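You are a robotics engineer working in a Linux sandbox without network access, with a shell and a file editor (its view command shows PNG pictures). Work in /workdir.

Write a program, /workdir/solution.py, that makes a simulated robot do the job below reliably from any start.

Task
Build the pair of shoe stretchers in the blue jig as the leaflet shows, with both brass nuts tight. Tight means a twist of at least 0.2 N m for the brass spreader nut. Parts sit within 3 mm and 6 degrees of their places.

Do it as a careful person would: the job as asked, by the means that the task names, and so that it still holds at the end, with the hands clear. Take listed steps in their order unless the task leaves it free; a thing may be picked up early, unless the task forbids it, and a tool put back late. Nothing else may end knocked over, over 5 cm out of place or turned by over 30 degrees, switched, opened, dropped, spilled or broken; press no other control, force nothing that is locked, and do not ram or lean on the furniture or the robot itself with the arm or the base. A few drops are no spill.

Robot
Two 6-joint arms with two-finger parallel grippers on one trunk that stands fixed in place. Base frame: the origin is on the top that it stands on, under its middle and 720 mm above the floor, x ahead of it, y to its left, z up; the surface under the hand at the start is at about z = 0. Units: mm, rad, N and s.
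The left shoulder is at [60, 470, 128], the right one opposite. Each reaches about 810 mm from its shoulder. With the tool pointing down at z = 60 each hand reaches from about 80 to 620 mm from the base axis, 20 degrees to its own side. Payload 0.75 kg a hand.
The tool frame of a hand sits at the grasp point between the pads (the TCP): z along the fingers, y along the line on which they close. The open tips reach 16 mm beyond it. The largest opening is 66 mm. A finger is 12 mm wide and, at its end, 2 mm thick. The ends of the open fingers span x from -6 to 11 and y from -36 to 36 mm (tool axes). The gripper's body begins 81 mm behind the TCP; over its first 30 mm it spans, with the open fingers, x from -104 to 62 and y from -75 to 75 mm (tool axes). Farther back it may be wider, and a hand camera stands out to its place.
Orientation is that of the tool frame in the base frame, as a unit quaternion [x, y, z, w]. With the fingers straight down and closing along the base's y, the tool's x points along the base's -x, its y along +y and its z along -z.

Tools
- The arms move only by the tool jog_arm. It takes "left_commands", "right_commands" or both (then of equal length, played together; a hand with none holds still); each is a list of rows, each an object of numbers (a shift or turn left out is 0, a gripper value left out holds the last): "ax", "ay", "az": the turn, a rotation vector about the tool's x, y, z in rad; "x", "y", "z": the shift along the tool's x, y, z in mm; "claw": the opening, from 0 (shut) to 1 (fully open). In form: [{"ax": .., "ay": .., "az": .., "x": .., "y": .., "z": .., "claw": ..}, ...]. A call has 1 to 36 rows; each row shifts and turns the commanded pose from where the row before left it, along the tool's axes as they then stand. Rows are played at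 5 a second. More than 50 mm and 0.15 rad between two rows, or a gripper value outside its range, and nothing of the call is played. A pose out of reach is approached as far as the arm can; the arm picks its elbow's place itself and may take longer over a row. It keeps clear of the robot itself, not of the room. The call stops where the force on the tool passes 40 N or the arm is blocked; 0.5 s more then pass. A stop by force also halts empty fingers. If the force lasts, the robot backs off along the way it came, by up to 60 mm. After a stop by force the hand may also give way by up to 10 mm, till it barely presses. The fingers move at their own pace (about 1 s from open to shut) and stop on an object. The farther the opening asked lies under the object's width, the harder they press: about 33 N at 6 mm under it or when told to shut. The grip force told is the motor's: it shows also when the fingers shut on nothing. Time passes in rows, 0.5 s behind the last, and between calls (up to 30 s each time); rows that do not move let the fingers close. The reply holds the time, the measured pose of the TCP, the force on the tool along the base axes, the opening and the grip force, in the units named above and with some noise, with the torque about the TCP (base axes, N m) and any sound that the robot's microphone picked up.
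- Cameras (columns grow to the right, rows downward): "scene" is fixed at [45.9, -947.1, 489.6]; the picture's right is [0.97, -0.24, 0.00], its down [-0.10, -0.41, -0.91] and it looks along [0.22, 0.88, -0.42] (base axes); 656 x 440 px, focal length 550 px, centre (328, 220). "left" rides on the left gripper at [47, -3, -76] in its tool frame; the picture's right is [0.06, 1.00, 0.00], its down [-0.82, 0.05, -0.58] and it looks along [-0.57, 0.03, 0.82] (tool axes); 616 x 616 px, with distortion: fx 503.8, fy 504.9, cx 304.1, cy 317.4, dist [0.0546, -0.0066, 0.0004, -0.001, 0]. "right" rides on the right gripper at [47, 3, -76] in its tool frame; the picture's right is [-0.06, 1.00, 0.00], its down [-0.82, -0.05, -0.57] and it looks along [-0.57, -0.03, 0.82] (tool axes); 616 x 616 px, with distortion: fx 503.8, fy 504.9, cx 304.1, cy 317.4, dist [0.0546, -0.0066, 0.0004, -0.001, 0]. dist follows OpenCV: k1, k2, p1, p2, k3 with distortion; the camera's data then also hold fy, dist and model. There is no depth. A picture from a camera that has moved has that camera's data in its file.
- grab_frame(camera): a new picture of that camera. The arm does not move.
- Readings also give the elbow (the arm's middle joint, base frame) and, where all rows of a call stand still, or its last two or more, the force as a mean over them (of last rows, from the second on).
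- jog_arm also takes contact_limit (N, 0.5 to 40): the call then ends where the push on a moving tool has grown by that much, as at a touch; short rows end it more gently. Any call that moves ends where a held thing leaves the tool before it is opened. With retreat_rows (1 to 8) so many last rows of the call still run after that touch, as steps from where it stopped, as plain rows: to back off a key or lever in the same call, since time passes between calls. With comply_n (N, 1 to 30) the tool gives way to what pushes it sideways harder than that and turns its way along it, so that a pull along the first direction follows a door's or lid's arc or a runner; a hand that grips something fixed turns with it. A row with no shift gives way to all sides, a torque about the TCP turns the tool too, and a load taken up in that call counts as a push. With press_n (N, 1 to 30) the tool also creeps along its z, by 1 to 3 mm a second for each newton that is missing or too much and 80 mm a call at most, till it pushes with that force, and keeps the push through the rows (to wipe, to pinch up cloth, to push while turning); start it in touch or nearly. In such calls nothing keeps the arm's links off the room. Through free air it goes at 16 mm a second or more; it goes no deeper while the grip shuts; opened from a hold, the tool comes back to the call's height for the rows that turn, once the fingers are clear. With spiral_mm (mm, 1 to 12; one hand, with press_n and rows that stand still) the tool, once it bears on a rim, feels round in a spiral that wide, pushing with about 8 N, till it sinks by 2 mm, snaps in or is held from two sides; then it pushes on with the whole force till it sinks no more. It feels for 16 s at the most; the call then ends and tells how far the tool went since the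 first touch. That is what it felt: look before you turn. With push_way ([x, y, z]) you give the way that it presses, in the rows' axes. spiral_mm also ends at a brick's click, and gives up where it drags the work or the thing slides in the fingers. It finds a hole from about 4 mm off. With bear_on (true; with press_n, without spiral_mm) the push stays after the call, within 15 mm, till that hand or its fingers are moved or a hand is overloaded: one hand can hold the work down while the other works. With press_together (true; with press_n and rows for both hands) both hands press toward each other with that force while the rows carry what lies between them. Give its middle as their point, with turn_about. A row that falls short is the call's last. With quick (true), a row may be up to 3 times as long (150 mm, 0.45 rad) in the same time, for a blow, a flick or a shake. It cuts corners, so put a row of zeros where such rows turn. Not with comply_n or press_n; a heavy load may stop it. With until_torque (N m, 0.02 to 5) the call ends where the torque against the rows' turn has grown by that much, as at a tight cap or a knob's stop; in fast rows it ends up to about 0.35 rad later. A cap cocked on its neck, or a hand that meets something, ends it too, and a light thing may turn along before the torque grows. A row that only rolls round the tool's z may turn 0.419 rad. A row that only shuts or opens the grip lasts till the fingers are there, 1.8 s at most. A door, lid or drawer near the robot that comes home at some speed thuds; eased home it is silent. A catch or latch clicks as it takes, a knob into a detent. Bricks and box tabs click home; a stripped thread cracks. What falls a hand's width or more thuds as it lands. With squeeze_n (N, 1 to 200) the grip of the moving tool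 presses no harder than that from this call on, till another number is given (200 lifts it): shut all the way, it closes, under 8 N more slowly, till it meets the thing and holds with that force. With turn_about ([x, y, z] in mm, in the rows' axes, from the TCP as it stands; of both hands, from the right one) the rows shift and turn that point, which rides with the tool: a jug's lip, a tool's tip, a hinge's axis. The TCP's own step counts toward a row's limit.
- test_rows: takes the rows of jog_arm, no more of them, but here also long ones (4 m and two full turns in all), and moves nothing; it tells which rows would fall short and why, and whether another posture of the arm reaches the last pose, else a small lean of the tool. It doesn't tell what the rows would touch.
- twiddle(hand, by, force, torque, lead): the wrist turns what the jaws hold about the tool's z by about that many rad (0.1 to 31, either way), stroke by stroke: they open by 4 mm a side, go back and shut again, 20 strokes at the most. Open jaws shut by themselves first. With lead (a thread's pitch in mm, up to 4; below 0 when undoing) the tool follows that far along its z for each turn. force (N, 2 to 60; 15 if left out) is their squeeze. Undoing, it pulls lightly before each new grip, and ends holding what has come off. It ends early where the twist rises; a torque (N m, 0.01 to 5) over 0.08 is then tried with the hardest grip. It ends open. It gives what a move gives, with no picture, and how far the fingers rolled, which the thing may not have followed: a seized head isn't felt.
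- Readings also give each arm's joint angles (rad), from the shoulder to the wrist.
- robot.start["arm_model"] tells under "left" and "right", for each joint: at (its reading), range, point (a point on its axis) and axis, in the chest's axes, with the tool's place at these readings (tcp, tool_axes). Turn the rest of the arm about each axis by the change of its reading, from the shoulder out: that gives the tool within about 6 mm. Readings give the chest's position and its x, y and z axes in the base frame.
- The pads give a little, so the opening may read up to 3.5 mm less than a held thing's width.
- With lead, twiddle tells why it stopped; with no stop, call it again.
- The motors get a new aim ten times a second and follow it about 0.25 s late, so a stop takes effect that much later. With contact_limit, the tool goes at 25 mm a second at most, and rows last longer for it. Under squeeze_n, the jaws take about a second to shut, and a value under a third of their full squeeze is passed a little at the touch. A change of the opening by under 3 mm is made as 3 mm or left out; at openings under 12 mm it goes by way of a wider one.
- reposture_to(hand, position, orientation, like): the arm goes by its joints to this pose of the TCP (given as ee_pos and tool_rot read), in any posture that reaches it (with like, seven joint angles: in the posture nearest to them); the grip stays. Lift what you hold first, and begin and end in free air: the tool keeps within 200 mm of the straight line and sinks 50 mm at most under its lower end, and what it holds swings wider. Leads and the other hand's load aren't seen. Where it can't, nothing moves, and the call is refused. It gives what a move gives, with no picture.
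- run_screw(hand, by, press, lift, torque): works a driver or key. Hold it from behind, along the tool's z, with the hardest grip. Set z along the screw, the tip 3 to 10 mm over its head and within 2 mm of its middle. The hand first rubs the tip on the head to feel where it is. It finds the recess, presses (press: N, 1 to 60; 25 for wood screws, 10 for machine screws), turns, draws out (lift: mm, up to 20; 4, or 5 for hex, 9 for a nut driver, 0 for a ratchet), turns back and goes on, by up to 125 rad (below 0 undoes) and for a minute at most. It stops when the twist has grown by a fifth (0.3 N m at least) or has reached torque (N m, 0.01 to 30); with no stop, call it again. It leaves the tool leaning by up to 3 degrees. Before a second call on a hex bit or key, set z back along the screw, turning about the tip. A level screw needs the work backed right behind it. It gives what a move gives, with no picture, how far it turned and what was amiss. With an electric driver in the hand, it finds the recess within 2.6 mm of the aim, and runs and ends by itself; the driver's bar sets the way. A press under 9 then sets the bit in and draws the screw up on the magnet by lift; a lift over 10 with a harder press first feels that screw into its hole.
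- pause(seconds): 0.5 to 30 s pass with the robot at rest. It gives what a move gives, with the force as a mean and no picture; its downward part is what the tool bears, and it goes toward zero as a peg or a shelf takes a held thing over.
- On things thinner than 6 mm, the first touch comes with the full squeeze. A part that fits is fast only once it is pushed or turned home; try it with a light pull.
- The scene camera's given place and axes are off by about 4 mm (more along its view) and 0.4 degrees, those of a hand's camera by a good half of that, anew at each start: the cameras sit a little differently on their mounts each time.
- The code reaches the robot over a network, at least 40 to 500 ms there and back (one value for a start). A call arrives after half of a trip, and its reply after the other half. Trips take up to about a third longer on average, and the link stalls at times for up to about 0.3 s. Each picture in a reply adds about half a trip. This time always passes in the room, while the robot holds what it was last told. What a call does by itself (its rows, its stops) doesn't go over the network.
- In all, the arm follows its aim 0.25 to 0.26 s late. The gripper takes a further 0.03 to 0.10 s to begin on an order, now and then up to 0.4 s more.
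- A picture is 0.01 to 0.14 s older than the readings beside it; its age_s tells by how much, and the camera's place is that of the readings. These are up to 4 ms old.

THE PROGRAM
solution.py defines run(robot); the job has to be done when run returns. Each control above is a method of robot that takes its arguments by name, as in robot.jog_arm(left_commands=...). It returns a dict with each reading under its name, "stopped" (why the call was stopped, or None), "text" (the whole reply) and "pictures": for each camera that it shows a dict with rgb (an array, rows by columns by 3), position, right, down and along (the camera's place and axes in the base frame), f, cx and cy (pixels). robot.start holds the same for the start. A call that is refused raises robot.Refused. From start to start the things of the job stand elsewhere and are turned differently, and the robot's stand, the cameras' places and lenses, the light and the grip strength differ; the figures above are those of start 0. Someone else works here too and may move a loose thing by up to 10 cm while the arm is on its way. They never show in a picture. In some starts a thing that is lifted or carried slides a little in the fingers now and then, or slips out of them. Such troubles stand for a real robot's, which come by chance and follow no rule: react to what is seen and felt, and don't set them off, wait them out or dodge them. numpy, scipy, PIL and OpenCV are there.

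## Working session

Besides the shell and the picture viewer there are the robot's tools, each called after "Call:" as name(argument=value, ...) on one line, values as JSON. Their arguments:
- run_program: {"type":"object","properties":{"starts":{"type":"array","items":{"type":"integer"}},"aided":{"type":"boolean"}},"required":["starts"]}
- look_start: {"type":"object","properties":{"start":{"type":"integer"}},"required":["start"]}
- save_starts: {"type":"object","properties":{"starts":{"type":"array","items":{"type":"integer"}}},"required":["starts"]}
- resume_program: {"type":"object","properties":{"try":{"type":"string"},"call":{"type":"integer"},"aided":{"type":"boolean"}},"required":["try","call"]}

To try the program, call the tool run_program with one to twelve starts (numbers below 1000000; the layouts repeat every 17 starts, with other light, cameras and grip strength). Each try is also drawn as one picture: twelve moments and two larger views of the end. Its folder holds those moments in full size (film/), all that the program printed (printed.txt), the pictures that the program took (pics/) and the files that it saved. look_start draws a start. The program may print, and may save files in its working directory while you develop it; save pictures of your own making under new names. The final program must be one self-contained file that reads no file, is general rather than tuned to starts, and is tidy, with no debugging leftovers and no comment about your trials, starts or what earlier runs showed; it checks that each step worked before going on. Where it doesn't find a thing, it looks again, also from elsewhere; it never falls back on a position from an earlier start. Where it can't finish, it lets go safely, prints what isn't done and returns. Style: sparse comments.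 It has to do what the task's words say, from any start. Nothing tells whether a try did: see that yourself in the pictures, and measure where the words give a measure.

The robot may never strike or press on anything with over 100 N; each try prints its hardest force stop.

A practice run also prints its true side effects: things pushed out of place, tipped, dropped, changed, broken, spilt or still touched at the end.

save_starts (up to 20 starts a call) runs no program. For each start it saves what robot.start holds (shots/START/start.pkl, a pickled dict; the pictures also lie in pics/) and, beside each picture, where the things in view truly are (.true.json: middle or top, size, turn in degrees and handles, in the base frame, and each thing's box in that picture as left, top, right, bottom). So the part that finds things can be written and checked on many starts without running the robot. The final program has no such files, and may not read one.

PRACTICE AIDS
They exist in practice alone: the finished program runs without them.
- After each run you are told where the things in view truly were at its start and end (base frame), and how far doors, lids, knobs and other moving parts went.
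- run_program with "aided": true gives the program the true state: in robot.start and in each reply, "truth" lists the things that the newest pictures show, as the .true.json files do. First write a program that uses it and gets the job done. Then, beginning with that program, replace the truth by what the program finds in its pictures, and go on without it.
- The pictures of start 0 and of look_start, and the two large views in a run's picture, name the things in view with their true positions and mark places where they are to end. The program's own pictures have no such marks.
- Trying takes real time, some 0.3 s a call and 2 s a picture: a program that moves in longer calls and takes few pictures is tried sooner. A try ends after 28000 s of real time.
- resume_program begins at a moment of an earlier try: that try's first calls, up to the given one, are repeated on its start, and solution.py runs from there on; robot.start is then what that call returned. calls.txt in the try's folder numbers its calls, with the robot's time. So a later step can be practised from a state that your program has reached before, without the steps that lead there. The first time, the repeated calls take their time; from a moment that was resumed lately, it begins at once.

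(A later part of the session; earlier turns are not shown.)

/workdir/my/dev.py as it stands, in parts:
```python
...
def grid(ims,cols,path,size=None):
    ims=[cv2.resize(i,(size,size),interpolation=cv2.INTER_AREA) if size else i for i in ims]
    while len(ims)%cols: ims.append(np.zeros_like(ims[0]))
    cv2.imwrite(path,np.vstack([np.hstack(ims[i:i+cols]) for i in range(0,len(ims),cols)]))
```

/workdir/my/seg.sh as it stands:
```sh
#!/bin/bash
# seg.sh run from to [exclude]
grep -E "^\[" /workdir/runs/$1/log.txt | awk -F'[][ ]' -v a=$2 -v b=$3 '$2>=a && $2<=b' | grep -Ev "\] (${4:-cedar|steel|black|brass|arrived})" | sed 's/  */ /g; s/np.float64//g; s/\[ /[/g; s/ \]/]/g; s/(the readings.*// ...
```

Call:
run_program(starts=[18,19,22,25,26,28,30,31,33])

```text
start 18: the program ran to its end; ended at 691 s after 346 calls; force stops 0; side effects: tree heel is still touched; picture: runs/021_start18/film.png
truly, at the start (base frame, mm): stretcher spine middle [343.0, 175.0, 39.0], turned -90.0 degrees; cedar toe half middle [407.0, -233.0, 27.0], turned -90.0 degrees; cedar toe half middle [407.0, -166.0, 27.0], turned -90.0 degrees; cedar heel block middle [185.0, -264.0, 28.0], turned 166.0 degrees; spreader wedge middle [314.0, 379.0, 24.0], turned -40.0 degrees; stretcher spine middle [343.0, 270.0, 39.0], turned -90.0 degrees; cedar toe half middle [386.0, -463.0, 17.0], turned 95.0 degrees; cedar toe half middle [407.0, -301.0, 27.0], turned -90.0 degrees; cedar heel block middle [290.0, -202.0, 32.0], turned 19.0 degrees; spreader wedge middle [494.0, 231.0, 24.0], turned 175.0 degrees; brass spreader nut middle [218.0, 417.0, 17.0], turned -35.0 degrees; stretcher jig middle [348.0, 0.0, 18.0], turned -90.0 degrees; stretcher board middle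 [348.0, 0.0, 11.0], turned -90.0 degrees; leaflet middle [625.0, -32.0, 133.0], turned -91.0 degrees
truly, at the end (base frame, mm): stretcher spine middle [334.0, -56.0, 50.0], turned -90.0 degrees; cedar toe half middle [423.0, 82.0, 42.0], turned -91.0 degrees; cedar toe half middle [423.0, 29.0, 42.0], turned -90.0 degrees; cedar heel block middle [251.0, -59.0, 113.0], turned -91.0 degrees; spreader wedge middle [314.0, 379.0, 24.0], turned -40.0 degrees; stretcher spine middle [334.0, 55.0, 50.0], turned -90.0 degrees; cedar toe half middle [424.0, -29.0, 42.0], turned -90.0 degrees; cedar toe half middle [423.0, -82.0, 42.0], turned -90.0 degrees; cedar heel block middle [254.0, 54.0, 46.0], turned -90.0 degrees; spreader wedge middle [494.0, 231.0, 24.0], turned 175.0 degrees; brass spreader nut middle [218.0, 417.0, 17.0], turned -35.0 degrees; stretcher jig middle [348.0, 0.0, 18.0], turned -90.0 degrees; stretcher board middle [348.0, 0.0, 11.0], turned -90.0 degrees; leaflet middle [625.0, -32.0, 133.0], turned -91.0 degrees
END too many troubles

start 19: the program ran to its end; ended at 1583 s after 1098 calls; force stops 0; side effects: none; picture: runs/021_start19/film.png
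truly, at the start (base frame, mm): stretcher spine middle [343.0, 175.0, 39.0], turned -90.0 degrees; cedar toe half middle [407.0, -233.0, 27.0], turned -90.0 degrees; cedar toe half middle [407.0, -166.0, 27.0], turned -90.0 degrees; cedar heel block middle [209.0, -397.0, 32.0], turned -81.0 degrees; spreader wedge middle [392.0, 360.0, 24.0], turned 21.0 degrees; stretcher spine middle [343.0, 270.0, 39.0], turned -90.0 degrees; cedar toe half middle [407.0, -368.0, 27.0], turned -90.0 degrees; cedar toe half middle [373.0, -468.0, 17.0], turned -80.0 degrees; cedar heel block middle [208.0, -183.0, 32.0], turned 83.0 degrees; spreader wedge middle [509.0, 349.0, 14.0], turned 6.0 degrees; brass spreader nut middle [204.0, 236.0, 17.0], turned -39.0 degrees; brass spreader nut middle [250.0, -238.0, 17.0], turned -157.0 degrees; stretcher jig middle [348.0, 0.0, 18.0], turned -90.0 degrees; stretcher board middle [348.0, 0.0, 11.0], turned -90.0 degrees; leaflet middle [624.0, 28.0, 133.0], turned -93.0 degrees
truly, at the end (base frame, mm): stretcher spine middle [333.0, -55.0, 50.0], turned -91.0 degrees; cedar toe half middle [424.0, 81.0, 42.0], turned -90.0 degrees; cedar toe half middle [424.0, 28.0, 42.0], turned -91.0 degrees; cedar heel block middle [252.0, -55.0, 46.0], turned -91.0 degrees; spreader wedge middle [401.0, 54.0, 53.0], turned -91.0 degrees; stretcher spine middle [334.0, 55.0, 50.0], turned -90.0 degrees; cedar toe half middle [422.0, -30.0, 42.0], turned -90.0 degrees; cedar toe half middle [422.0, -82.0, 42.0], turned -91.0 degrees; cedar heel block middle [254.0, 56.0, 46.0], turned -90.0 degrees; spreader wedge middle [400.0, -56.0, 53.0], turned -91.0 degrees; brass spreader nut middle [401.0, 55.0, 73.0], turned 50.0 degrees; brass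 spreader nut middle [400.0, -56.0, 73.0], turned -51.0 degrees; stretcher jig middle [348.0, 0.0, 18.0], turned -90.0 degrees; stretcher board middle [348.0, 0.0, 11.0], turned -90.0 degrees

start 22: the program ran to its end; ended at 1653 s after 1063 calls; force stops 0; side effects: none; picture: runs/021_start22/film.png
truly, at the start (base frame, mm): stretcher spine middle [343.0, 175.0, 39.0], turned -90.0 degrees; cedar toe half middle [407.0, -233.0, 27.0], turned -90.0 degrees; cedar toe half middle [407.0, -166.0, 27.0], turned -90.0 degrees; cedar heel block middle [221.0, -381.0, 32.0], turned -175.0 degrees; spreader wedge middle [557.0, 267.0, 14.0], turned -73.0 degrees; stretcher spine middle [343.0, 270.0, 39.0], turned -90.0 degrees; cedar toe half middle [372.0, -483.0, 17.0], turned -36.0 degrees; cedar toe half middle [407.0, -301.0, 27.0], turned -90.0 degrees; cedar heel block middle [256.0, -160.0, 32.0], turned -5.0 degrees; spreader wedge middle [465.0, 460.0, 15.0], turned 22.0 degrees; brass spreader nut middle [201.0, 431.0, 11.0], turned 114.0 degrees; brass spreader nut middle [212.0, -243.0, 17.0], turned 127.0 degrees; stretcher jig middle [348.0, 0.0, 18.0], turned -90.0 degrees; stretcher board middle [348.0, 0.0, 11.0], turned -90.0 degrees; leaflet middle [619.0, -59.0, 133.0], turned -88.0 degrees
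truly, at the end (base frame, mm): stretcher spine middle [333.0, -55.0, 50.0], turned -90.0 degrees; cedar toe half middle [424.0, 80.0, 42.0], turned -91.0 degrees; cedar toe half middle [423.0, 28.0, 42.0], turned -90.0 degrees; cedar heel block middle [253.0, -54.0, 46.0], turned -90.0 degrees; spreader wedge middle [401.0, -56.0, 53.0], turned 89.0 degrees; stretcher spine middle [334.0, 55.0, 50.0], turned -91.0 degrees; cedar toe half middle [422.0, -29.0, 42.0], turned -91.0 degrees; cedar toe half middle [423.0, -83.0, 42.0], turned -91.0 degrees; cedar heel block middle [254.0, 56.0, 46.0], turned -90.0 degrees; spreader wedge middle [401.0, 55.0, 53.0], turned -91.0 degrees; brass spreader nut middle [401.0, 54.0, 73.0], turned 48.0 degrees; brass spreader nut middle [400.0, -55.0, 73.0], turned -164.0 degrees; stretcher jig middle [348.0, 0.0, 18.0], turned -90.0 degrees; stretcher board middle [348.0, 0.0, 11.0], turned -90.0 degrees; leaflet middle [619.0, -59.0, 133.0], turned -88.0 degrees

start 25: the program ran to its end; ended at 1380 s after 960 calls; force stops 0; side effects: none; picture: runs/021_start25/film.png
truly, at the start (base frame, mm): stretcher spine middle [343.0, 175.0, 39.0], turned -90.0 degrees; cedar toe half middle [407.0, -233.0, 27.0], turned -90.0 degrees; cedar toe half middle [407.0, -166.0, 27.0], turned -90.0 degrees; cedar heel block middle [249.0, -150.0, 32.0], turned 167.0 degrees; spreader wedge middle [456.0, 368.0, 24.0], turned -27.0 degrees; stretcher spine middle [343.0, 270.0, 39.0], turned -90.0 degrees; cedar toe half middle [440.0, -451.0, 22.0], turned 138.0 degrees; cedar toe half middle [407.0, -301.0, 27.0], turned -90.0 degrees; cedar heel block middle [222.0, -301.0, 32.0], turned 155.0 degrees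; spreader wedge middle [348.0, 365.0, 24.0], turned -90.0 degrees; brass spreader nut middle [282.0, 401.0, 17.0], turned -11.0 degrees; brass spreader nut middle [235.0, -392.0, 17.0], turned -10.0 degrees; stretcher jig middle [348.0, 0.0, 18.0], turned -90.0 degrees; stretcher board middle [348.0, 0.0, 11.0], turned -90.0 degrees; leaflet middle [640.0, -19.0, 133.0], turned -90.0 degrees
truly, at the end (base frame, mm): stretcher spine middle [332.0, -55.0, 50.0], turned -91.0 degrees; cedar toe half middle [423.0, 82.0, 42.0], turned -90.0 degrees; cedar toe half middle [423.0, 29.0, 42.0], turned -90.0 degrees; cedar heel block middle [253.0, 56.0, 46.0], turned -90.0 degrees; spreader wedge middle [401.0, 55.0, 53.0], turned 90.0 degrees; stretcher spine middle [334.0, 56.0, 50.0], turned -90.0 degrees; cedar toe half middle [423.0, -29.0, 42.0], turned -91.0 degrees; cedar toe half middle [422.0, -82.0, 42.0], turned -91.0 degrees; cedar heel block middle [252.0, -54.0, 46.0], turned -91.0 degrees; spreader wedge middle [400.0, -55.0, 53.0], turned -91.0 degrees; brass spreader nut middle [401.0, 56.0, 73.0], turned 69.0 degrees; brass spreader nut middle [399.0, -56.0, 73.0], turned 78.0 degrees; stretcher jig middle [348.0, 0.0, 18.0], turned -90.0 degrees; stretcher board middle [348.0, 0.0, 11.0], turned -90.0 degrees

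start 26: the program ran to its end; ended at 1659 s after 734 calls; force stops 0; side effects: none; picture: runs/021_start26/film.png
truly, at the start (base frame, mm): stretcher spine middle [343.0, 175.0, 39.0], turned -90.0 degrees; cedar toe half middle [407.0, -233.0, 27.0], turned -90.0 degrees; cedar toe half middle [407.0, -166.0, 27.0], turned -90.0 degrees; cedar heel block middle [220.0, -331.0, 32.0], turned -87.0 degrees; spreader wedge middle [322.0, 380.0, 24.0], turned 102.0 degrees; stretcher spine middle [343.0, 270.0, 39.0], turned -90.0 degrees; cedar toe half middle [350.0, -452.0, 22.0], turned 139.0 degrees; cedar toe half middle [407.0, -301.0, 27.0], turned -90.0 degrees; cedar heel block middle [178.0, -219.0, 27.0], turned -42.0 degrees; brass spreader nut middle [215.0, 430.0, 12.0], turned 2.0 degrees; brass spreader nut middle [200.0, -431.0, 11.0], turned -115.0 degrees; stretcher jig middle [348.0, 0.0, 18.0], turned -90.0 degrees; stretcher board middle [348.0, 0.0, 11.0], turned -90.0 degrees; leaflet middle [621.0, -54.0, 133.0], turned -88.0 degrees
truly, at the end (base frame, mm): stretcher spine middle [358.0, 128.0, 46.0], turned -97.0 degrees; cedar toe half middle [407.0, -234.0, 27.0], turned -90.0 degrees; cedar toe half middle [408.0, -167.0, 27.0], turned -90.0 degrees; cedar heel block middle [220.0, -331.0, 32.0], turned -87.0 degrees; spreader wedge middle [322.0, 380.0, 24.0], turned 102.0 degrees; stretcher spine middle [334.0, 54.0, 50.0], turned -90.0 degrees; cedar toe half middle [350.0, -452.0, 22.0], turned 139.0 degrees; cedar toe half middle [408.0, -302.0, 27.0], turned -90.0 degrees; cedar heel block middle [178.0, -219.0, 27.0], turned -42.0 degrees; spreader wedge middle [476.0, 377.0, 24.0], turned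 48.0 degrees; brass spreader nut middle [215.0, 430.0, 12.0], turned 2.0 degrees; brass spreader nut middle [200.0, -431.0, 11.0], turned -114.0 degrees; stretcher jig middle [348.0, 0.0, 18.0], turned -90.0 degrees; stretcher board middle [348.0, 0.0, 11.0], turned -90.0 degrees; leaflet middle [621.0, -54.0, 133.0], turned -88.0 degrees
Not done: the spine of the right stretcher is not in place.
Not done: the left toe half of the left stretcher is not in place.
Not done: the left toe half of the right stretcher is not in place.
Not done: the right toe half of the left stretcher is not in place.
Not done: the right toe half of the right stretcher is not in place.
Not done: the heel block of the left stretcher is not in place.
Not done: the heel block of the right stretcher is not in place.
Not done: the wedge of the left stretcher is not in place.
Not done: the wedge of the right stretcher is not in place.
Not done: the nut of the left stretcher is not in place.
Not done: the nut of the right stretcher is not in place.

start 28: the program ran to its end; ended at 651 s after 334 calls; force stops 0; side effects: none; picture: runs/021_start28/film.png
truly, at the start (base frame, mm): stretcher spine middle [343.0, 175.0, 39.0], turned -90.0 degrees; cedar toe half middle [407.0, -233.0, 27.0], turned -90.0 degrees; cedar toe half middle [407.0, -166.0, 27.0], turned -90.0 degrees; cedar heel block middle [273.0, -175.0, 32.0], turned -90.0 degrees; spreader wedge middle [449.0, 347.0, 24.0], turned 92.0 degrees; stretcher spine middle [343.0, 270.0, 39.0], turned -90.0 degrees; cedar toe half middle [325.0, -455.0, 22.0], turned 144.0 degrees; cedar toe half middle [407.0, -301.0, 27.0], turned -90.0 degrees; cedar heel block middle [186.0, -391.0, 29.0], turned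 33.0 degrees; spreader wedge middle [377.0, 382.0, 24.0], turned -58.0 degrees; brass spreader nut middle [275.0, -258.0, 17.0], turned -148.0 degrees; stretcher jig middle [348.0, 0.0, 18.0], turned -90.0 degrees; stretcher board middle [348.0, 0.0, 11.0], turned -90.0 degrees; leaflet middle [617.0, -60.0, 133.0], turned -89.0 degrees
truly, at the end (base frame, mm): stretcher spine middle [332.0, -54.0, 50.0], turned -90.0 degrees; cedar toe half middle [422.0, 82.0, 42.0], turned -90.0 degrees; cedar toe half middle [407.0, -166.0, 27.0], turned -90.0 degrees; cedar heel block middle [273.0, -175.0, 32.0], turned -90.0 degrees; spreader wedge middle [449.0, 347.0, 24.0], turned 92.0 degrees; stretcher spine middle [333.0, 56.0, 50.0], turned -90.0 degrees; cedar toe half middle [466.0, -174.0, 23.0], turned -14.0 degrees; cedar toe half middle [408.0, -301.0, 27.0], turned -90.0 degrees; cedar heel block middle [186.0, -391.0, 29.0], turned 33.0 degrees; spreader wedge middle [377.0, 382.0, 24.0], turned -58.0 degrees; brass spreader nut middle [275.0, -258.0, 17.0], turned -148.0 degrees; leaflet middle [617.0, -60.0, 133.0], turned -89.0 degrees; stretcher jig middle [348.0, 0.0, 18.0], turned -90.0 degrees; stretcher board middle [348.0, 0.0, 11.0], turned -90.0 degrees
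END too many troubles

start 30: the program ran to its end; ended at 1521 s after 1023 calls; force stops 0; side effects: none; picture: runs/021_start30/film.png
truly, at the start (base frame, mm): stretcher spine middle [372.0, 207.0, 39.0], turned 92.0 degrees; cedar toe half middle [407.0, -233.0, 27.0], turned -90.0 degrees; cedar toe half middle [407.0, -166.0, 27.0], turned -90.0 degrees; cedar heel block middle [179.0, -170.0, 27.0], turned 3.0 degrees; spreader wedge middle [411.0, 400.0, 24.0], turned -31.0 degrees; stretcher spine middle [482.0, 299.0, 37.0], turned 81.0 degrees; cedar toe half middle [378.0, -472.0, 17.0], turned 135.0 degrees; cedar toe half middle [407.0, -301.0, 27.0], turned -90.0 degrees; cedar heel block middle [269.0, -227.0, 32.0], turned -114.0 degrees; spreader wedge middle [335.0, 388.0, 24.0], turned -162.0 degrees; brass spreader nut middle [255.0, 395.0, 17.0], turned 140.0 degrees; brass spreader nut middle [231.0, -401.0, 17.0], turned -163.0 degrees; stretcher jig middle [348.0, 0.0, 18.0], turned -90.0 degrees; stretcher board middle [348.0, 0.0, 11.0], turned -90.0 degrees; leaflet middle [621.0, 20.0, 133.0], turned -90.0 degrees
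truly, at the end (base frame, mm): stretcher spine middle [333.0, -55.0, 50.0], turned -90.0 degrees; cedar toe half middle [423.0, 82.0, 42.0], turned -90.0 degrees; cedar toe half middle [423.0, 29.0, 42.0], turned -90.0 degrees; cedar heel block middle [253.0, 56.0, 46.0], turned -90.0 degrees; spreader wedge middle [400.0, 56.0, 53.0], turned -90.0 degrees; stretcher spine middle [333.0, 56.0, 50.0], turned -90.0 degrees; cedar toe half middle [423.0, -29.0, 42.0], turned -91.0 degrees; cedar toe half middle [423.0, -82.0, 42.0], turned -91.0 degrees; cedar heel block middle [253.0, -54.0, 46.0], turned -90.0 degrees; spreader wedge middle [400.0, -56.0, 53.0], turned -91.0 degrees; brass spreader nut middle [400.0, 56.0, 73.0], turned -139.0 degrees; brass spreader nut middle [400.0, -55.0, 73.0], turned -70.0 degrees; stretcher jig middle [348.0, 0.0, 18.0], turned -90.0 degrees; stretcher board middle [348.0, 0.0, 11.0], turned -90.0 degrees

start 31: the program ran to its end; ended at 1828 s after 973 calls; force stops 0; side effects: none; picture: runs/021_start31/film.png
truly, at the start (base frame, mm): stretcher spine middle [343.0, 175.0, 39.0], turned -90.0 degrees; cedar toe half middle [407.0, -233.0, 27.0], turned -90.0 degrees; cedar toe half middle [407.0, -166.0, 27.0], turned -90.0 degrees; cedar heel block middle [216.0, -330.0, 32.0], turned -79.0 degrees; spreader wedge middle [457.0, 436.0, 19.0], turned 163.0 degrees; stretcher spine middle [343.0, 270.0, 39.0], turned -90.0 degrees; cedar toe half middle [327.0, -449.0, 23.0], turned -163.0 degrees; cedar toe half middle [420.0, -475.0, 19.0], turned -152.0 degrees; cedar heel block middle [184.0, -261.0, 28.0], turned 102.0 degrees; spreader wedge middle [478.0, 313.0, 24.0], turned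 -103.0 degrees; brass spreader nut middle [192.0, 299.0, 13.0], turned -29.0 degrees; brass spreader nut middle [127.0, -180.0, 6.0], turned 138.0 degrees; stretcher jig middle [348.0, 0.0, 18.0], turned -90.0 degrees; stretcher board middle [348.0, 0.0, 11.0], turned -90.0 degrees; leaflet middle [618.0, 10.0, 133.0], turned -90.0 degrees
truly, at the end (base frame, mm): stretcher spine middle [334.0, -55.0, 50.0], turned -91.0 degrees; cedar toe half middle [424.0, 81.0, 42.0], turned -90.0 degrees; cedar toe half middle [423.0, 29.0, 42.0], turned -90.0 degrees; cedar heel block middle [254.0, -54.0, 46.0], turned -91.0 degrees; spreader wedge middle [401.0, 55.0, 53.0], turned 90.0 degrees; stretcher spine middle [334.0, 55.0, 50.0], turned -90.0 degrees; cedar toe half middle [424.0, -30.0, 42.0], turned -91.0 degrees; cedar toe half middle [424.0, -83.0, 42.0], turned -91.0 degrees; cedar heel block middle [254.0, 56.0, 46.0], turned -90.0 degrees; spreader wedge middle [401.0, -56.0, 53.0], turned -91.0 degrees; brass spreader nut middle [401.0, 55.0, 73.0], turned -145.0 degrees; brass spreader nut middle [401.0, -56.0, 73.0], turned -158.0 degrees; stretcher jig middle [348.0, 0.0, 18.0], turned -90.0 degrees; stretcher board middle [348.0, 0.0, 11.0], turned -90.0 degrees

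start 33: the program ran to its end; ended at 1776 s after 1037 calls; force stops 0; side effects: none; picture: runs/021_start33/film.png
truly, at the start (base frame, mm): stretcher spine middle [383.0, 172.0, 39.0], turned 99.0 degrees; cedar toe half middle [407.0, -233.0, 27.0], turned -90.0 degrees; cedar toe half middle [407.0, -166.0, 27.0], turned -90.0 degrees; cedar heel block middle [245.0, -150.0, 32.0], turned 1.0 degrees; spreader wedge middle [495.0, 363.0, 24.0], turned 7.0 degrees; stretcher spine middle [343.0, 270.0, 39.0], turned -90.0 degrees; cedar toe half middle [396.0, -454.0, 22.0], turned 144.0 degrees; cedar toe half middle [407.0, -301.0, 27.0], turned -90.0 degrees; cedar heel block middle [250.0, -416.0, 32.0], turned -138.0 degrees; spreader wedge middle [432.0, 393.0, 24.0], turned 92.0 degrees; brass spreader nut middle [207.0, 158.0, 17.0], turned 35.0 degrees; brass spreader nut middle [239.0, -328.0, 17.0], turned -36.0 degrees; stretcher jig middle [348.0, 0.0, 18.0], turned -90.0 degrees; stretcher board middle [348.0, 0.0, 11.0], turned -90.0 degrees; leaflet middle [627.0, 45.0, 133.0], turned -86.0 degrees
truly, at the end (base frame, mm): stretcher spine middle [333.0, -55.0, 50.0], turned -91.0 degrees; cedar toe half middle [422.0, 80.0, 42.0], turned -90.0 degrees; cedar toe half middle [422.0, 28.0, 42.0], turned -90.0 degrees; cedar heel block middle [252.0, 55.0, 46.0], turned -91.0 degrees; spreader wedge middle [401.0, -57.0, 53.0], turned 89.0 degrees; stretcher spine middle [333.0, 54.0, 50.0], turned -90.0 degrees; cedar toe half middle [423.0, -30.0, 42.0], turned -91.0 degrees; cedar toe half middle [423.0, -83.0, 42.0], turned -91.0 degrees; cedar heel block middle [253.0, -55.0, 46.0], turned -90.0 degrees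; spreader wedge middle [400.0, 54.0, 53.0], turned -90.0 degrees; brass spreader nut middle [400.0, 54.0, 73.0], turned 162.0 degrees; brass spreader nut middle [400.0, -56.0, 73.0], turned 82.0 degrees; stretcher jig middle [348.0, 0.0, 18.0], turned -90.0 degrees; stretcher board middle [348.0, 0.0, 11.0], turned -90.0 degrees; leaflet middle [627.0, 45.0, 133.0], turned -86.0 degrees
```

```bash
cd /workdir; for s in 18 19 22 25 26 28 30 31 33; do echo "== $s"; grep -E "TROUBLE|BLOCKED|STOPPED|NUT|DONE|END|slid|instead|cluttered|short|cpu|lost|Error" runs/021_start$s/log.txt | sed 's/np.float64//g; s/(the readings.*//' | cut -c1-135 | head -32; done
```

```text
== 18
[127 p55 t258] instead 0.74 ('spine', array([ -5.26, 175.29,  39.32]))
[203 p75 t421] STOPPED jog_arm stopped in row 3 (left hand): the force on the tool changed by as much as was asked; the commanded pose 
[287 p94 t577] slid 0 0 0.96
[290 p95 t582] slid 0 0 0.96
[293 p96 t587] slid 0 0 0.96
[311 p100 t618] slid 0 0 0.52
[311 p100 t618] slid 0 -5 0.6
[313 p101 t620] slid 0.55 -5 0.66
[313 p101 t620] TROUBLE no grip takes the heel block to its place
[316 p102 t626] TROUBLE no grip takes the heel block to its place
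[319 p103 t633] TROUBLE no grip takes the heel block to its place
[322 p104 t639] TROUBLE no grip takes the heel block to its place
[325 p105 t646] TROUBLE no grip takes the heel block to its place
[328 p106 t653] TROUBLE no grip takes the heel block to its place
[331 p107 t659] TROUBLE no grip takes the heel block to its place
[334 p108 t665] TROUBLE no grip takes the heel block to its place
[337 p109 t672] TROUBLE no grip takes the heel block to its place
[340 p110 t678] TROUBLE no grip takes the heel block to its place
[343 p111 t685] TROUBLE no grip takes the heel block to its place
[346 p112 t691] TROUBLE no grip takes the heel block to its place
[346 p112 t691] END too many troubles
[346 p112 t691] cpu 110.096811096
== 19
[110 p49 t223] slid 0 0 0.66
[127 p53 t253] slid 0 0 0.55
[127 p53 t253] slid 0 5 0.58
[127 p53 t253] slid 0 10 0.63
[169 p65 t322] STOPPED jog_arm stopped in row 3 (left hand): the force on the tool changed by as much as was asked; the commanded pose 
[169 p65 t322] BLOCKED
[245 p83 t468] STOPPED jog_arm stopped in row 8 (right hand): the held thing left the tool; the commanded pose is now the measured one
[245 p83 t468] TROUBLE the right arm was stopped on its way
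[322 p100 t602] STOPPED jog_arm stopped in row 6 (right hand): the held thing left the tool; the commanded pose is now the measured one
[322 p100 t602] TROUBLE the right arm was stopped on its way
[456 p132 t843] slid 0 0 0.83
[484 p139 t888] STOPPED jog_arm stopped in row 3 (left hand): the force on the tool changed by as much as was asked; the commanded pose
[484 p139 t888] BLOCKED
[491 p141 t897] STOPPED jog_arm stopped in row 3 (left hand): the force on the tool changed by as much as was asked; the commanded pose
[491 p141 t897] BLOCKED
[819 p159 t1239] NUT 12 0.0 [(0.3147871826416327), (0.24770249429642138)] [(0.10521691926917105), (0.13773866579465688), (0.12498525433
[1077 p175 t1534] NUT 7 0.0 [(0.3162909169176797), (0.37857162116537796)] [(0.10039759714842313), (0.06988540163111362), (0.11976539193
[1098 p184 t1583] DONE []
[1098 p184 t1583] cpu 98.739230249
== 22
[132 p55 t250] instead 0.77 ('spine', array([ -5.26, 175.42,  39.3 ]))
[230 p79 t456] TROUBLE the right arm finds no free way
[235 p80 t463] TROUBLE the right arm finds no free way
[748 p147 t1278] NUT 8 0.0 [(0.3532641003517891), (0.31678078297276435)] [(0.10617414509083944), (0.10431885710240826), (0.108404664117
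[807 p157 t1357] TROUBLE the nut is not where it should be
[1042 p169 t1609] NUT 8 0.2958560243329629 [(0.3249000360858316), (0.3239155446180089)] [(0.1534781386035524), (0.10010662973801655), (
[1063 p178 t1653] DONE []
[1063 p178 t1653] cpu 196.707814514
== 25
[111 p49 t218] slid 0 0 0.64
[132 p55 t251] instead 0.76 ('spine', array([ -5.23, 175.35,  39.32]))
[323 p102 t611] BLOCKED
[384 p118 t719] slid 0 0 0.86
[664 p135 t1033] NUT 8 0.0 [(0.3194416596532915), (0.38353961103720174)] [(0.09086616347506087), (0.09017323888628916), (0.096480234043
[939 p153 t1335] NUT 8 0.0 [(0.4114853587063112), (0.25348842152904716)] [(0.11952739532907444), (0.1189539794027659), (0.0824860229863
[960 p162 t1380] DONE []
[960 p162 t1380] cpu 88.123891296
== 26
[132 p56 t294] instead 0.77 ('spine', array([ -5.18, 175.58,  39.06]))
[144 p58 t325] STOPPED jog_arm stopped in row 6 (left hand): the held thing left the tool; the commanded pose is now the measured one
[144 p58 t325] TROUBLE the left arm was stopped on its way
[734 p341 t1659] DONE [('spine', -1), ('left toe half', 1), ('left toe half', -1), ('right toe half', 1), ('right toe half', -1), ('hee
[734 p341 t1659] cpu 192.944022562
== 28
[108 p48 t207] STOPPED jog_arm stopped in row 4 (left hand): the held thing left the tool; the commanded pose is now the measured one
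[108 p48 t207] TROUBLE the left arm was stopped on its way
[118 p51 t225] instead 0.74 ('spine', array([ -5.3 , 175.34,  40.13]))
[233 p79 t461] STOPPED jog_arm stopped in row 4 (left hand): the force on the tool changed by as much as was asked; the commanded pose 
[252 p82 t501] STOPPED jog_arm stopped in row 17 (right hand): the held thing left the tool; the commanded pose is now the measured one
[252 p82 t501] TROUBLE the right arm was stopped on its way
[262 p85 t517] TROUBLE no grip takes the left toe half to its place
[270 p88 t535] TROUBLE no grip takes the left toe half to its place
[278 p91 t552] TROUBLE no grip takes the left toe half to its place
[286 p94 t567] TROUBLE no grip takes the left toe half to its place
[294 p97 t580] TROUBLE no grip takes the left toe half to its place
[302 p100 t593] TROUBLE no grip takes the left toe half to its place
[310 p103 t607] TROUBLE no grip takes the left toe half to its place
[318 p106 t620] TROUBLE no grip takes the left toe half to its place
[326 p109 t637] TROUBLE no grip takes the left toe half to its place
[334 p112 t651] TROUBLE no grip takes the left toe half to its place
[334 p112 t651] END too many troubles
[334 p112 t651] cpu 68.39965905
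== 30
[358 p111 t713] BLOCKED
[725 p135 t1131] NUT 13 0.0 [(0.3098997789805006), (0.33073419906621854)] [(0.1278724292019629), (0.12388513554508715), (0.121517090262
[1002 p152 t1466] NUT 8 0.0 [(0.33919996518281703), (0.32826375485554987)] [(0.059453590759908345), (0.11617078863668737), (0.097960005
[1023 p161 t1521] DONE []
[1023 p161 t1521] cpu 84.1471056
== 31
[109 p51 t279] instead 0.77 ('spine', array([ -5.2 , 175.22,  39.51]))
[109 p51 t279] instead 0.56 ('spine', array([ -5.85, 313.11,  39.75]))
[119 p54 t306] slid 0 0 0.63
[152 p63 t376] STOPPED jog_arm stopped in row 8 (left hand): the held thing left the tool; the commanded pose is now the measured one
[152 p63 t376] TROUBLE the left arm was stopped on its way
[398 p121 t935] BLOCKED
[433 p132 t1014] BLOCKED
[684 p145 t1363] NUT 7 0.0 [(0.3245062545414553), (0.3541045934726363)] [(0.10552683220088227), (0.09541440145930812), (0.0583994776872
[952 p161 t1764] NUT 7 0.0 [(0.35411167620664796), (0.3239012142961648)] [(0.08428723851281836), (0.12136709425732467), (0.123521892932
[973 p170 t1828] DONE []
[973 p170 t1828] cpu 109.441109176
== 33
[276 p94 t592] BLOCKED
[302 p100 t648] slid 0.9 -5 0.68
[319 p105 t693] instead 0.96 ('heel block', array([-242.53,   29.73,   21.94]))
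[385 p120 t832] BLOCKED
[448 p136 t966] STOPPED jog_arm stopped in row 3 (left hand): the force on the tool changed by as much as was asked; the commanded pose
[690 p145 t1272] NUT 7 0.0 [(0.35506539662450887), (0.36574234760920327)] [(0.09738840102303227), (0.060290407176311844), (0.0789028361
[1016 p164 t1719] NUT 10 0.0 [(0.35904515109263635), (0.24962029233117108)] [(0.13446531219523916), (0.06929088776546787), (0.120017009
[1037 p173 t1776] DONE []
[1037 p173 t1776] cpu 95.055612029
```

```bash
cd /workdir/my; W=170 ./seg.sh 021_start26 125 330 "arrived|settle|way|review (left|right|heel|wedge|nut)" | head -70
```

```text
[126 p53 t283] SET spine 1 0.73 0.66 [0.52 -0.77 -0.02] [0.76 1.15 -0.76 -0.05 -0.19 -0.49]
[132 p56 t294] review spine 1 [-14.89 54.5 50.5] 0.75 1.0 [0.42 0.31 -0.8 0.04 -0.11 -0.06]
[132 p56 t294] review spine None [-5.39 175.21 39.92] 0.77 0.67 [0.28 0.4 -1.15 -0.25 -0.2 -0.14]
[132 p56 t294] instead 0.77 ('spine', array([-5.18, 175.58, 39.06]))
[132 p56 t294] -- spine -1
[132 p56 t294] plan spine 3.1 12 [(0, 0, 266), (1, 0, 266)]
[135 p57 t306] confirm spine 0.83 0.2 0.3 0
[140 p57 t319] at grip [[1.48 1.96 -0.45]]
[141 p57 t320] gripped 25.4 26.1
[143 p58 t322] load 0.73 [-0.44 0.21 -0.7 0.34 0.13 -0.21] 25.4
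[143 p58 t322] -- spine -1
[143 p58 t322] plan spine 2.2 2 [(0, 0, 0), (1, 0, 0)]
[144 p58 t325] STOPPED jog_arm stopped in row 6 (left hand): the held thing left the tool; the commanded pose is now the measured one
[144 p58 t325] TROUBLE the left arm was stopped on its way
[154 p61 t344] review spine 1 [-14.52 54.69 50.5] 0.73 0.94 [-0.09 -0.29 -0.49 -0.01 -0.06 -0.08]
[154 p61 t344] steel [82.11 111.21 18.] 0.8 0.56 spine
[154 p61 t344] steel [110.11 123.21 18.] 0.74 0.5 spine
[154 p61 t344] steel [50.11 111.21 39.] 0.71 0.54 spine
[160 p64 t362] review spine 1 [-14.65 54.27 50.5] 0.73 1.0 [0.17 0.19 -0.34 0.04 0.02 -0.04]
[160 p64 t362] steel [86.11 115.21 18.] 0.84 0.6 spine
[160 p64 t362] steel [54.11 111.21 39.] 0.76 0.6 spine
[160 p64 t362] steel [-61.89 127.21 18.] 0.64 0.64 spine
[243 p104 t540] review spine 1 [-14.46 54.37 50.5] 0.7 0.97 [-0.11 0.05 -0.81 0.1 -0.21 0.]
[243 p104 t540] steel [72. 112. 18.] 0.88 0.56 spine
[243 p104 t540] steel [100. 124. 18.] 0.73 0.53 spine
[243 p104 t540] steel [96. 92. 32.] 0.57 0.55 spine
[243 p104 t540] found 11 [('heel block', [-170.0, -219.0, 28.0]), ('heel block', [-128.0, -331.0, 33.0]), ('left toe half', [2.0, -452.0, 23.0]), ('right toe half', [59.0
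[243 p104 t540] -- spine -1
[324 p143 t724] review spine 1 [-14.68 54.37 50.5] 0.72 1.0 [0.1 0.06 -0.69 0.17 -0.14 -0.03]
[324 p143 t724] steel [72. 112. 18.] 0.88 0.55 spine
[324 p143 t724] steel [100. 124. 18.] 0.7 0.54 spine
[324 p143 t724] steel [96. 92. 32.] 0.6 0.58 spine
[324 p143 t724] found 11 [('heel block', [-170.0, -219.0, 28.0]), ('heel block', [-128.0, -331.0, 33.0]), ('left toe half', [2.0, -452.0, 23.0]), ('right toe half', [60.0
[324 p143 t724] -- spine -1
```

View /workdir/runs/021_start26/film.png

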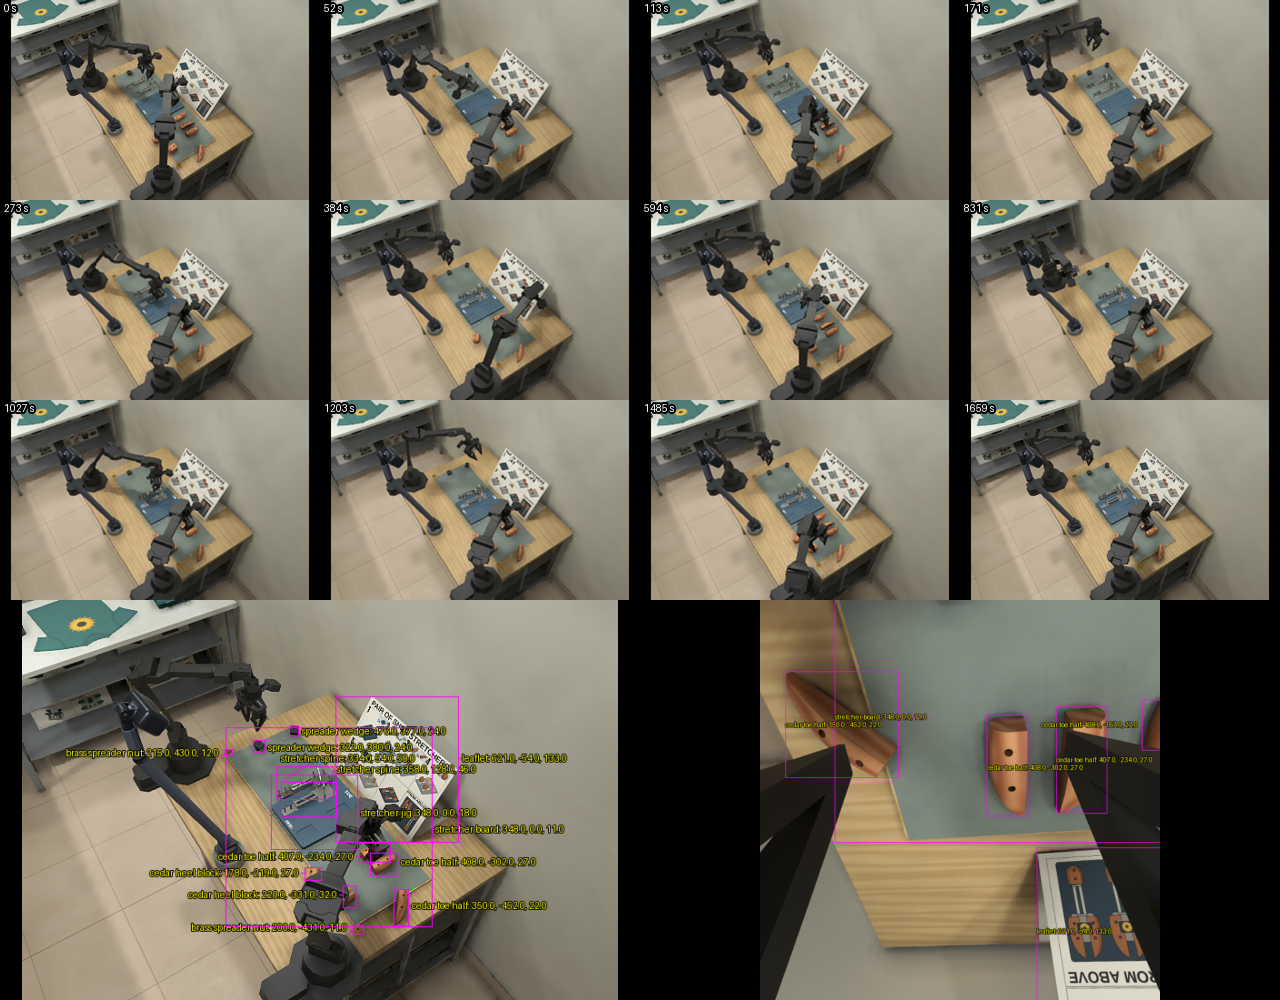

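```bash
cd /workdir/my; python3 - <<'E'
from dev import *
ims=[cv2.imread(f'/workdir/runs/021_start26/tp/{p}.png')[::-1,::-1] for p in (59,60,61,62,63,64)]
grid(ims,3,'o.png',500)
E
```

```text
(no output)
```

View /workdir/my/o.png

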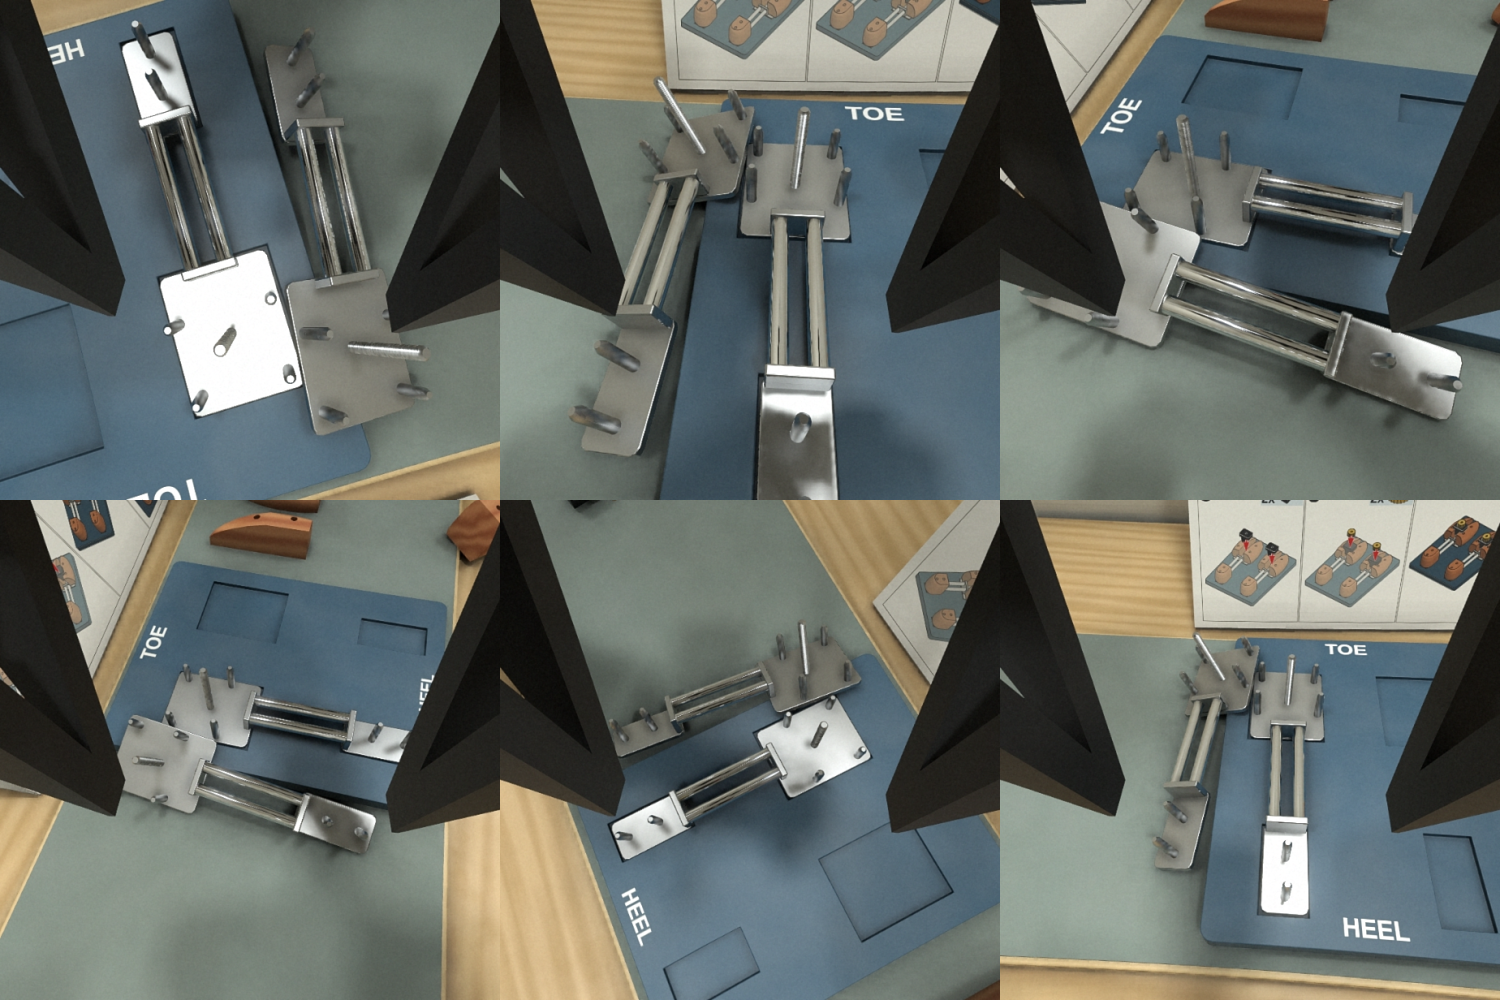

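```bash
cd /workdir/my; W=170 ./seg.sh 021_start18 272 320 "arrived|settle|review" | head -60;  W=170 ./seg.sh 021_start28 238 272 "arrived|settle" | head -60; python3 - <<'E'
from dev import *
ims=[cv2.imread(f'/workdir/runs/021_start18/ov/{p}.jpg') for p in (93,94,96,97,98,99,100,101)]
ims=[i for i in ims if i is not None]+[cv2.imread(f'/workdir/runs/021_start28/tp/{p}.png')[::-1,::-1] for p in (83,84,85,86)]
grid(ims,4,'o.png',450)
E
```

```text
[276 p91 t546] SET right toe half -1 0.98 0.98 [-0.56 -0.13 -0.] [-0.67 -0.04 0.2 0.22 0.25 0.02]
[276 p91 t546] spine 0.72 [-0.33 -0.07 -0.03 -0. 0.01 0.02] [0. 0. 0.]
[276 p91 t546] -- heel block 1
[276 p91 t546] plan heel block 0.4 2 [(0, 1, 287), (1, 1, 287)]
[276 p91 t546] plan heel block 0.3 2 [(0, 1, 287), (1, 1, 287)]
[276 p91 t546] way 0.07 0 1.6 17.6 [14.49 23.65]
[278 p92 t554] confirm heel block 0.98 0.2 0.1 0
[281 p92 t561] at grip [[0.8 -1.01 0.9]]
[282 p92 t563] gripped 44.9 45.2
[284 p93 t564] load 0.83 [-1.34 0.02 -0.11 -0.06 -0.38 -0.39] 44.5
[284 p93 t564] -- heel block 1
[284 p93 t564] plan heel block 0.1 2 [(0, 1, 0), (1, 1, 0)]
[284 p93 t564] way 0.07 0 1.7 27.7 [25.62 28.]
[287 p94 t577] slid 0 0 0.96
[287 p94 t577] load 0.96 [-0.99 0.03 -1. -0.1 -2.5 0.01] 44.5
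[287 p94 t577] spine 0.69 [0.25 0.03 -0. 0. 0. -0.08] [0. 0. 0.]
[287 p94 t577] miss [-4.1 -5.12 43.5 -4.08 -4.83 44.45] slack [-0. -0.49 0.03]
[290 p95 t582] slid 0 0 0.96
[290 p95 t582] load 0.96 [-1. 0.01 -1. -0.09 -2.51 0.03] 44.5
[290 p95 t582] spine 0.51 [-0.06 0.31 0. 0. -0.01 -0.04] [0. 0. 0.]
[290 p95 t582] miss [0.75 -1.52 -4.06 0.75 -1.59 -4.15] slack [-0.33 -0.07 0.12]
[293 p96 t587] slid 0 0 0.96
[293 p96 t587] load 0.96 [-1. 0.01 -0.98 -0.09 -2.5 0.04] 44.5
[293 p96 t587] spine 0.55 [-0.12 0.2 0. 0. -0. -0.02] [0. 0. 0.]
[293 p96 t587] miss [-0.15 -0.17 0.28 -0.15 -0.12 0.23] slack [-0.16 0.11 0.11]
[294 p96 t588] down [-0.18 -0.64 20.99]
[295 p96 t590] home [0.41 -0.85 0.98]
[300 p97 t596] SET heel block 1 0.95 0.98 [0.63 -0.49 -0.02] [0.18 -0.38 -0.87 0.07 0.57 -0.25]
[300 p97 t596] spine 0.85 [0.51 -1.17 0.02 0. -0.04 -0.12] [0. 0. 0.]
[300 p97 t596] -- heel block -1
[300 p97 t596] plan heel block 0.2 2 [(0, 1, 241), (1, 1, 241)]
[300 p97 t596] way 0 0 2.5 21.1 [15.59 28.]
[302 p98 t600] confirm heel block 0.85 0.5 0.3 0
[306 p98 t609] at grip [[0.81 -0.65 1.22]]
[307 p98 t611] gripped 44.5 45.2
[309 p99 t613] load 0.96 [-0.43 0.06 0.78 1.09 -0.62 -0.22] 44.5
[309 p99 t613] -- heel block -1
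[309 p99 t613] plan heel block 0.0 2 [(0, 1, 0), (1, 1, 0)]
[309 p99 t613] way 0.07 0 1.1 22.9 [19.81 28.]
[311 p100 t618] slid 0 0 0.52
[311 p100 t618] slid 0 -5 0.6
[311 p100 t618] load 0.6 [-0.32 0.31 -7.08 0.47 1.24 -0.16] 43.8
[311 p100 t618] -- heel block -1
[311 p100 t618] plan heel block 2.9 2 [(0, 1, 0), (1, 1, 0)]
[311 p100 t618] way 0 0 4.0 30.0 [28. 28.]
[313 p101 t620] slid 0.55 -5 0.66
[313 p101 t620] load 0.66 [0.35 -0.03 -5.73 -0.13 31.7 1.2] 43.8
[313 p101 t620] -- heel block -1
[313 p101 t620] no grip takes the heel block to its place 1.2
[313 p101 t620] no grip takes the heel block to its place -1
[313 p101 t620] no grip takes the heel block to its place -4
[313 p101 t620] TROUBLE no grip takes the heel block to its place
[316 p102 t626] load 0.66 [-0.02 -0.54 -0.02 -0.18 -0.03 -0.05] 43.8
[316 p102 t626] -- heel block -1
[316 p102 t626] no grip takes the heel block to its place 1.2
[316 p102 t626] no grip takes the heel block to its place -1
[316 p102 t626] no grip takes the heel block to its place -4
[316 p102 t626] TROUBLE no grip takes the heel block to its place
[319 p103 t633] load 0.65 [0.05 -0.05 0.02 0.16 0.23 0.06] 43.8
[319 p103 t633] -- heel block -1
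[238 p80 t466] SET left toe half 1 0.94 0.95 [-1.16 1.12 0.01] [-1.2 1.31 0.08 0.36 0.1 0.45]
[238 p80 t466] spine 0.6 [-0.26 -0.43 -0. 0. 0. -0.55] [0. 0. 0.]
[238 p80 t466] -- left toe half -1
[238 p80 t466] plan left toe half 3.3 146 [(0, 1, 83), (1, 1, 83)]
[238 p80 t466] way 0 0 1.1 27.1 [28. 28.]
[239 p80 t474] way 0 0 4.0 30.0 [28. 28.]
[241 p81 t477] confirm left toe half 0.96 0.2 0.1 0
[248 p81 t493] at grip [[0.65 -2.68 2.11]]
[249 p81 t494] gripped 30.8 32.8
[251 p82 t496] load 0.93 [0.48 -0.4 0.34 -1.73 0.05 0.84] 30.8
[251 p82 t496] -- left toe half -1
[251 p82 t496] plan left toe half 2.5 2 [(0, 1, 0), (1, 1, 0)]
[251 p82 t496] way 0.07 1 3.1 26.2 [21.48 18.37]
[252 p82 t501] STOPPED jog_arm stopped in row 17 (right hand): the held thing left the tool; the commanded pose is now the measured one
[252 p82 t501] TROUBLE the right arm was stopped on its way
[256 p82 t506] way 0 0 4.0 30.0 [28. 28.]
[258 p83 t508] way 0 0 4.0 30.0 [28. 28.]
[260 p84 t514] way 0 0 4.0 30.0 [28. 28.]
[262 p85 t517] review spine -1 [-15.98 -54.44 50.5] 0.82 0.56 [0.03 -0.05 -0.27 -0.01 -0.06 -0.01]
[262 p85 t517] review right toe half None [59.71 -167.28 27.33] 0.92 1.0 [-0.48 0.21 0.92 -0.27 0.11 0.1]
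[262 p85 t517] cedar [123.14 -149.91 39.] 0.75 0.91 left toe half
[262 p85 t517] -- left toe half -1
[262 p85 t517] no grip takes the left toe half to its place 1.2
[262 p85 t517] no grip takes the left toe half to its place -1
[262 p85 t517] no grip takes the left toe half to its place -4
[262 p85 t517] TROUBLE no grip takes the left toe half to its place
[264 p85 t523] way 0 0 4.0 30.0 [28. 28.]
[266 p86 t525] way 0 0 4.0 30.0 [28. 28.]
[268 p87 t531] way 0 0 4.0 30.0 [28. 28.]
[270 p88 t535] review left toe half None [117.47 -174.66 23.89] 0.92 0.97 [-0.07 0.09 -0.14 0.23 -0.1 -0.08]
[270 p88 t535] review right toe half None [59.36 -301.83 28.13] 0.96 0.28 [0.16 -0.46 -0.64 -0.13 -0.6 0.23]
[270 p88 t535] review right toe half None [59.29 -166.89 28.22] 0.96 0.79 [-0.11 0.07 0.01 0.29 0.01 0.07]
[270 p88 t535] -- left toe half -1
[270 p88 t535] no grip takes the left toe half to its place 1.2
[270 p88 t535] no grip takes the left toe half to its place -1
[270 p88 t535] no grip takes the left toe half to its place -4
[270 p88 t535] TROUBLE no grip takes the left toe half to its place
[272 p88 t538] way 0 0 4.0 30.0 [28. 28.]
```

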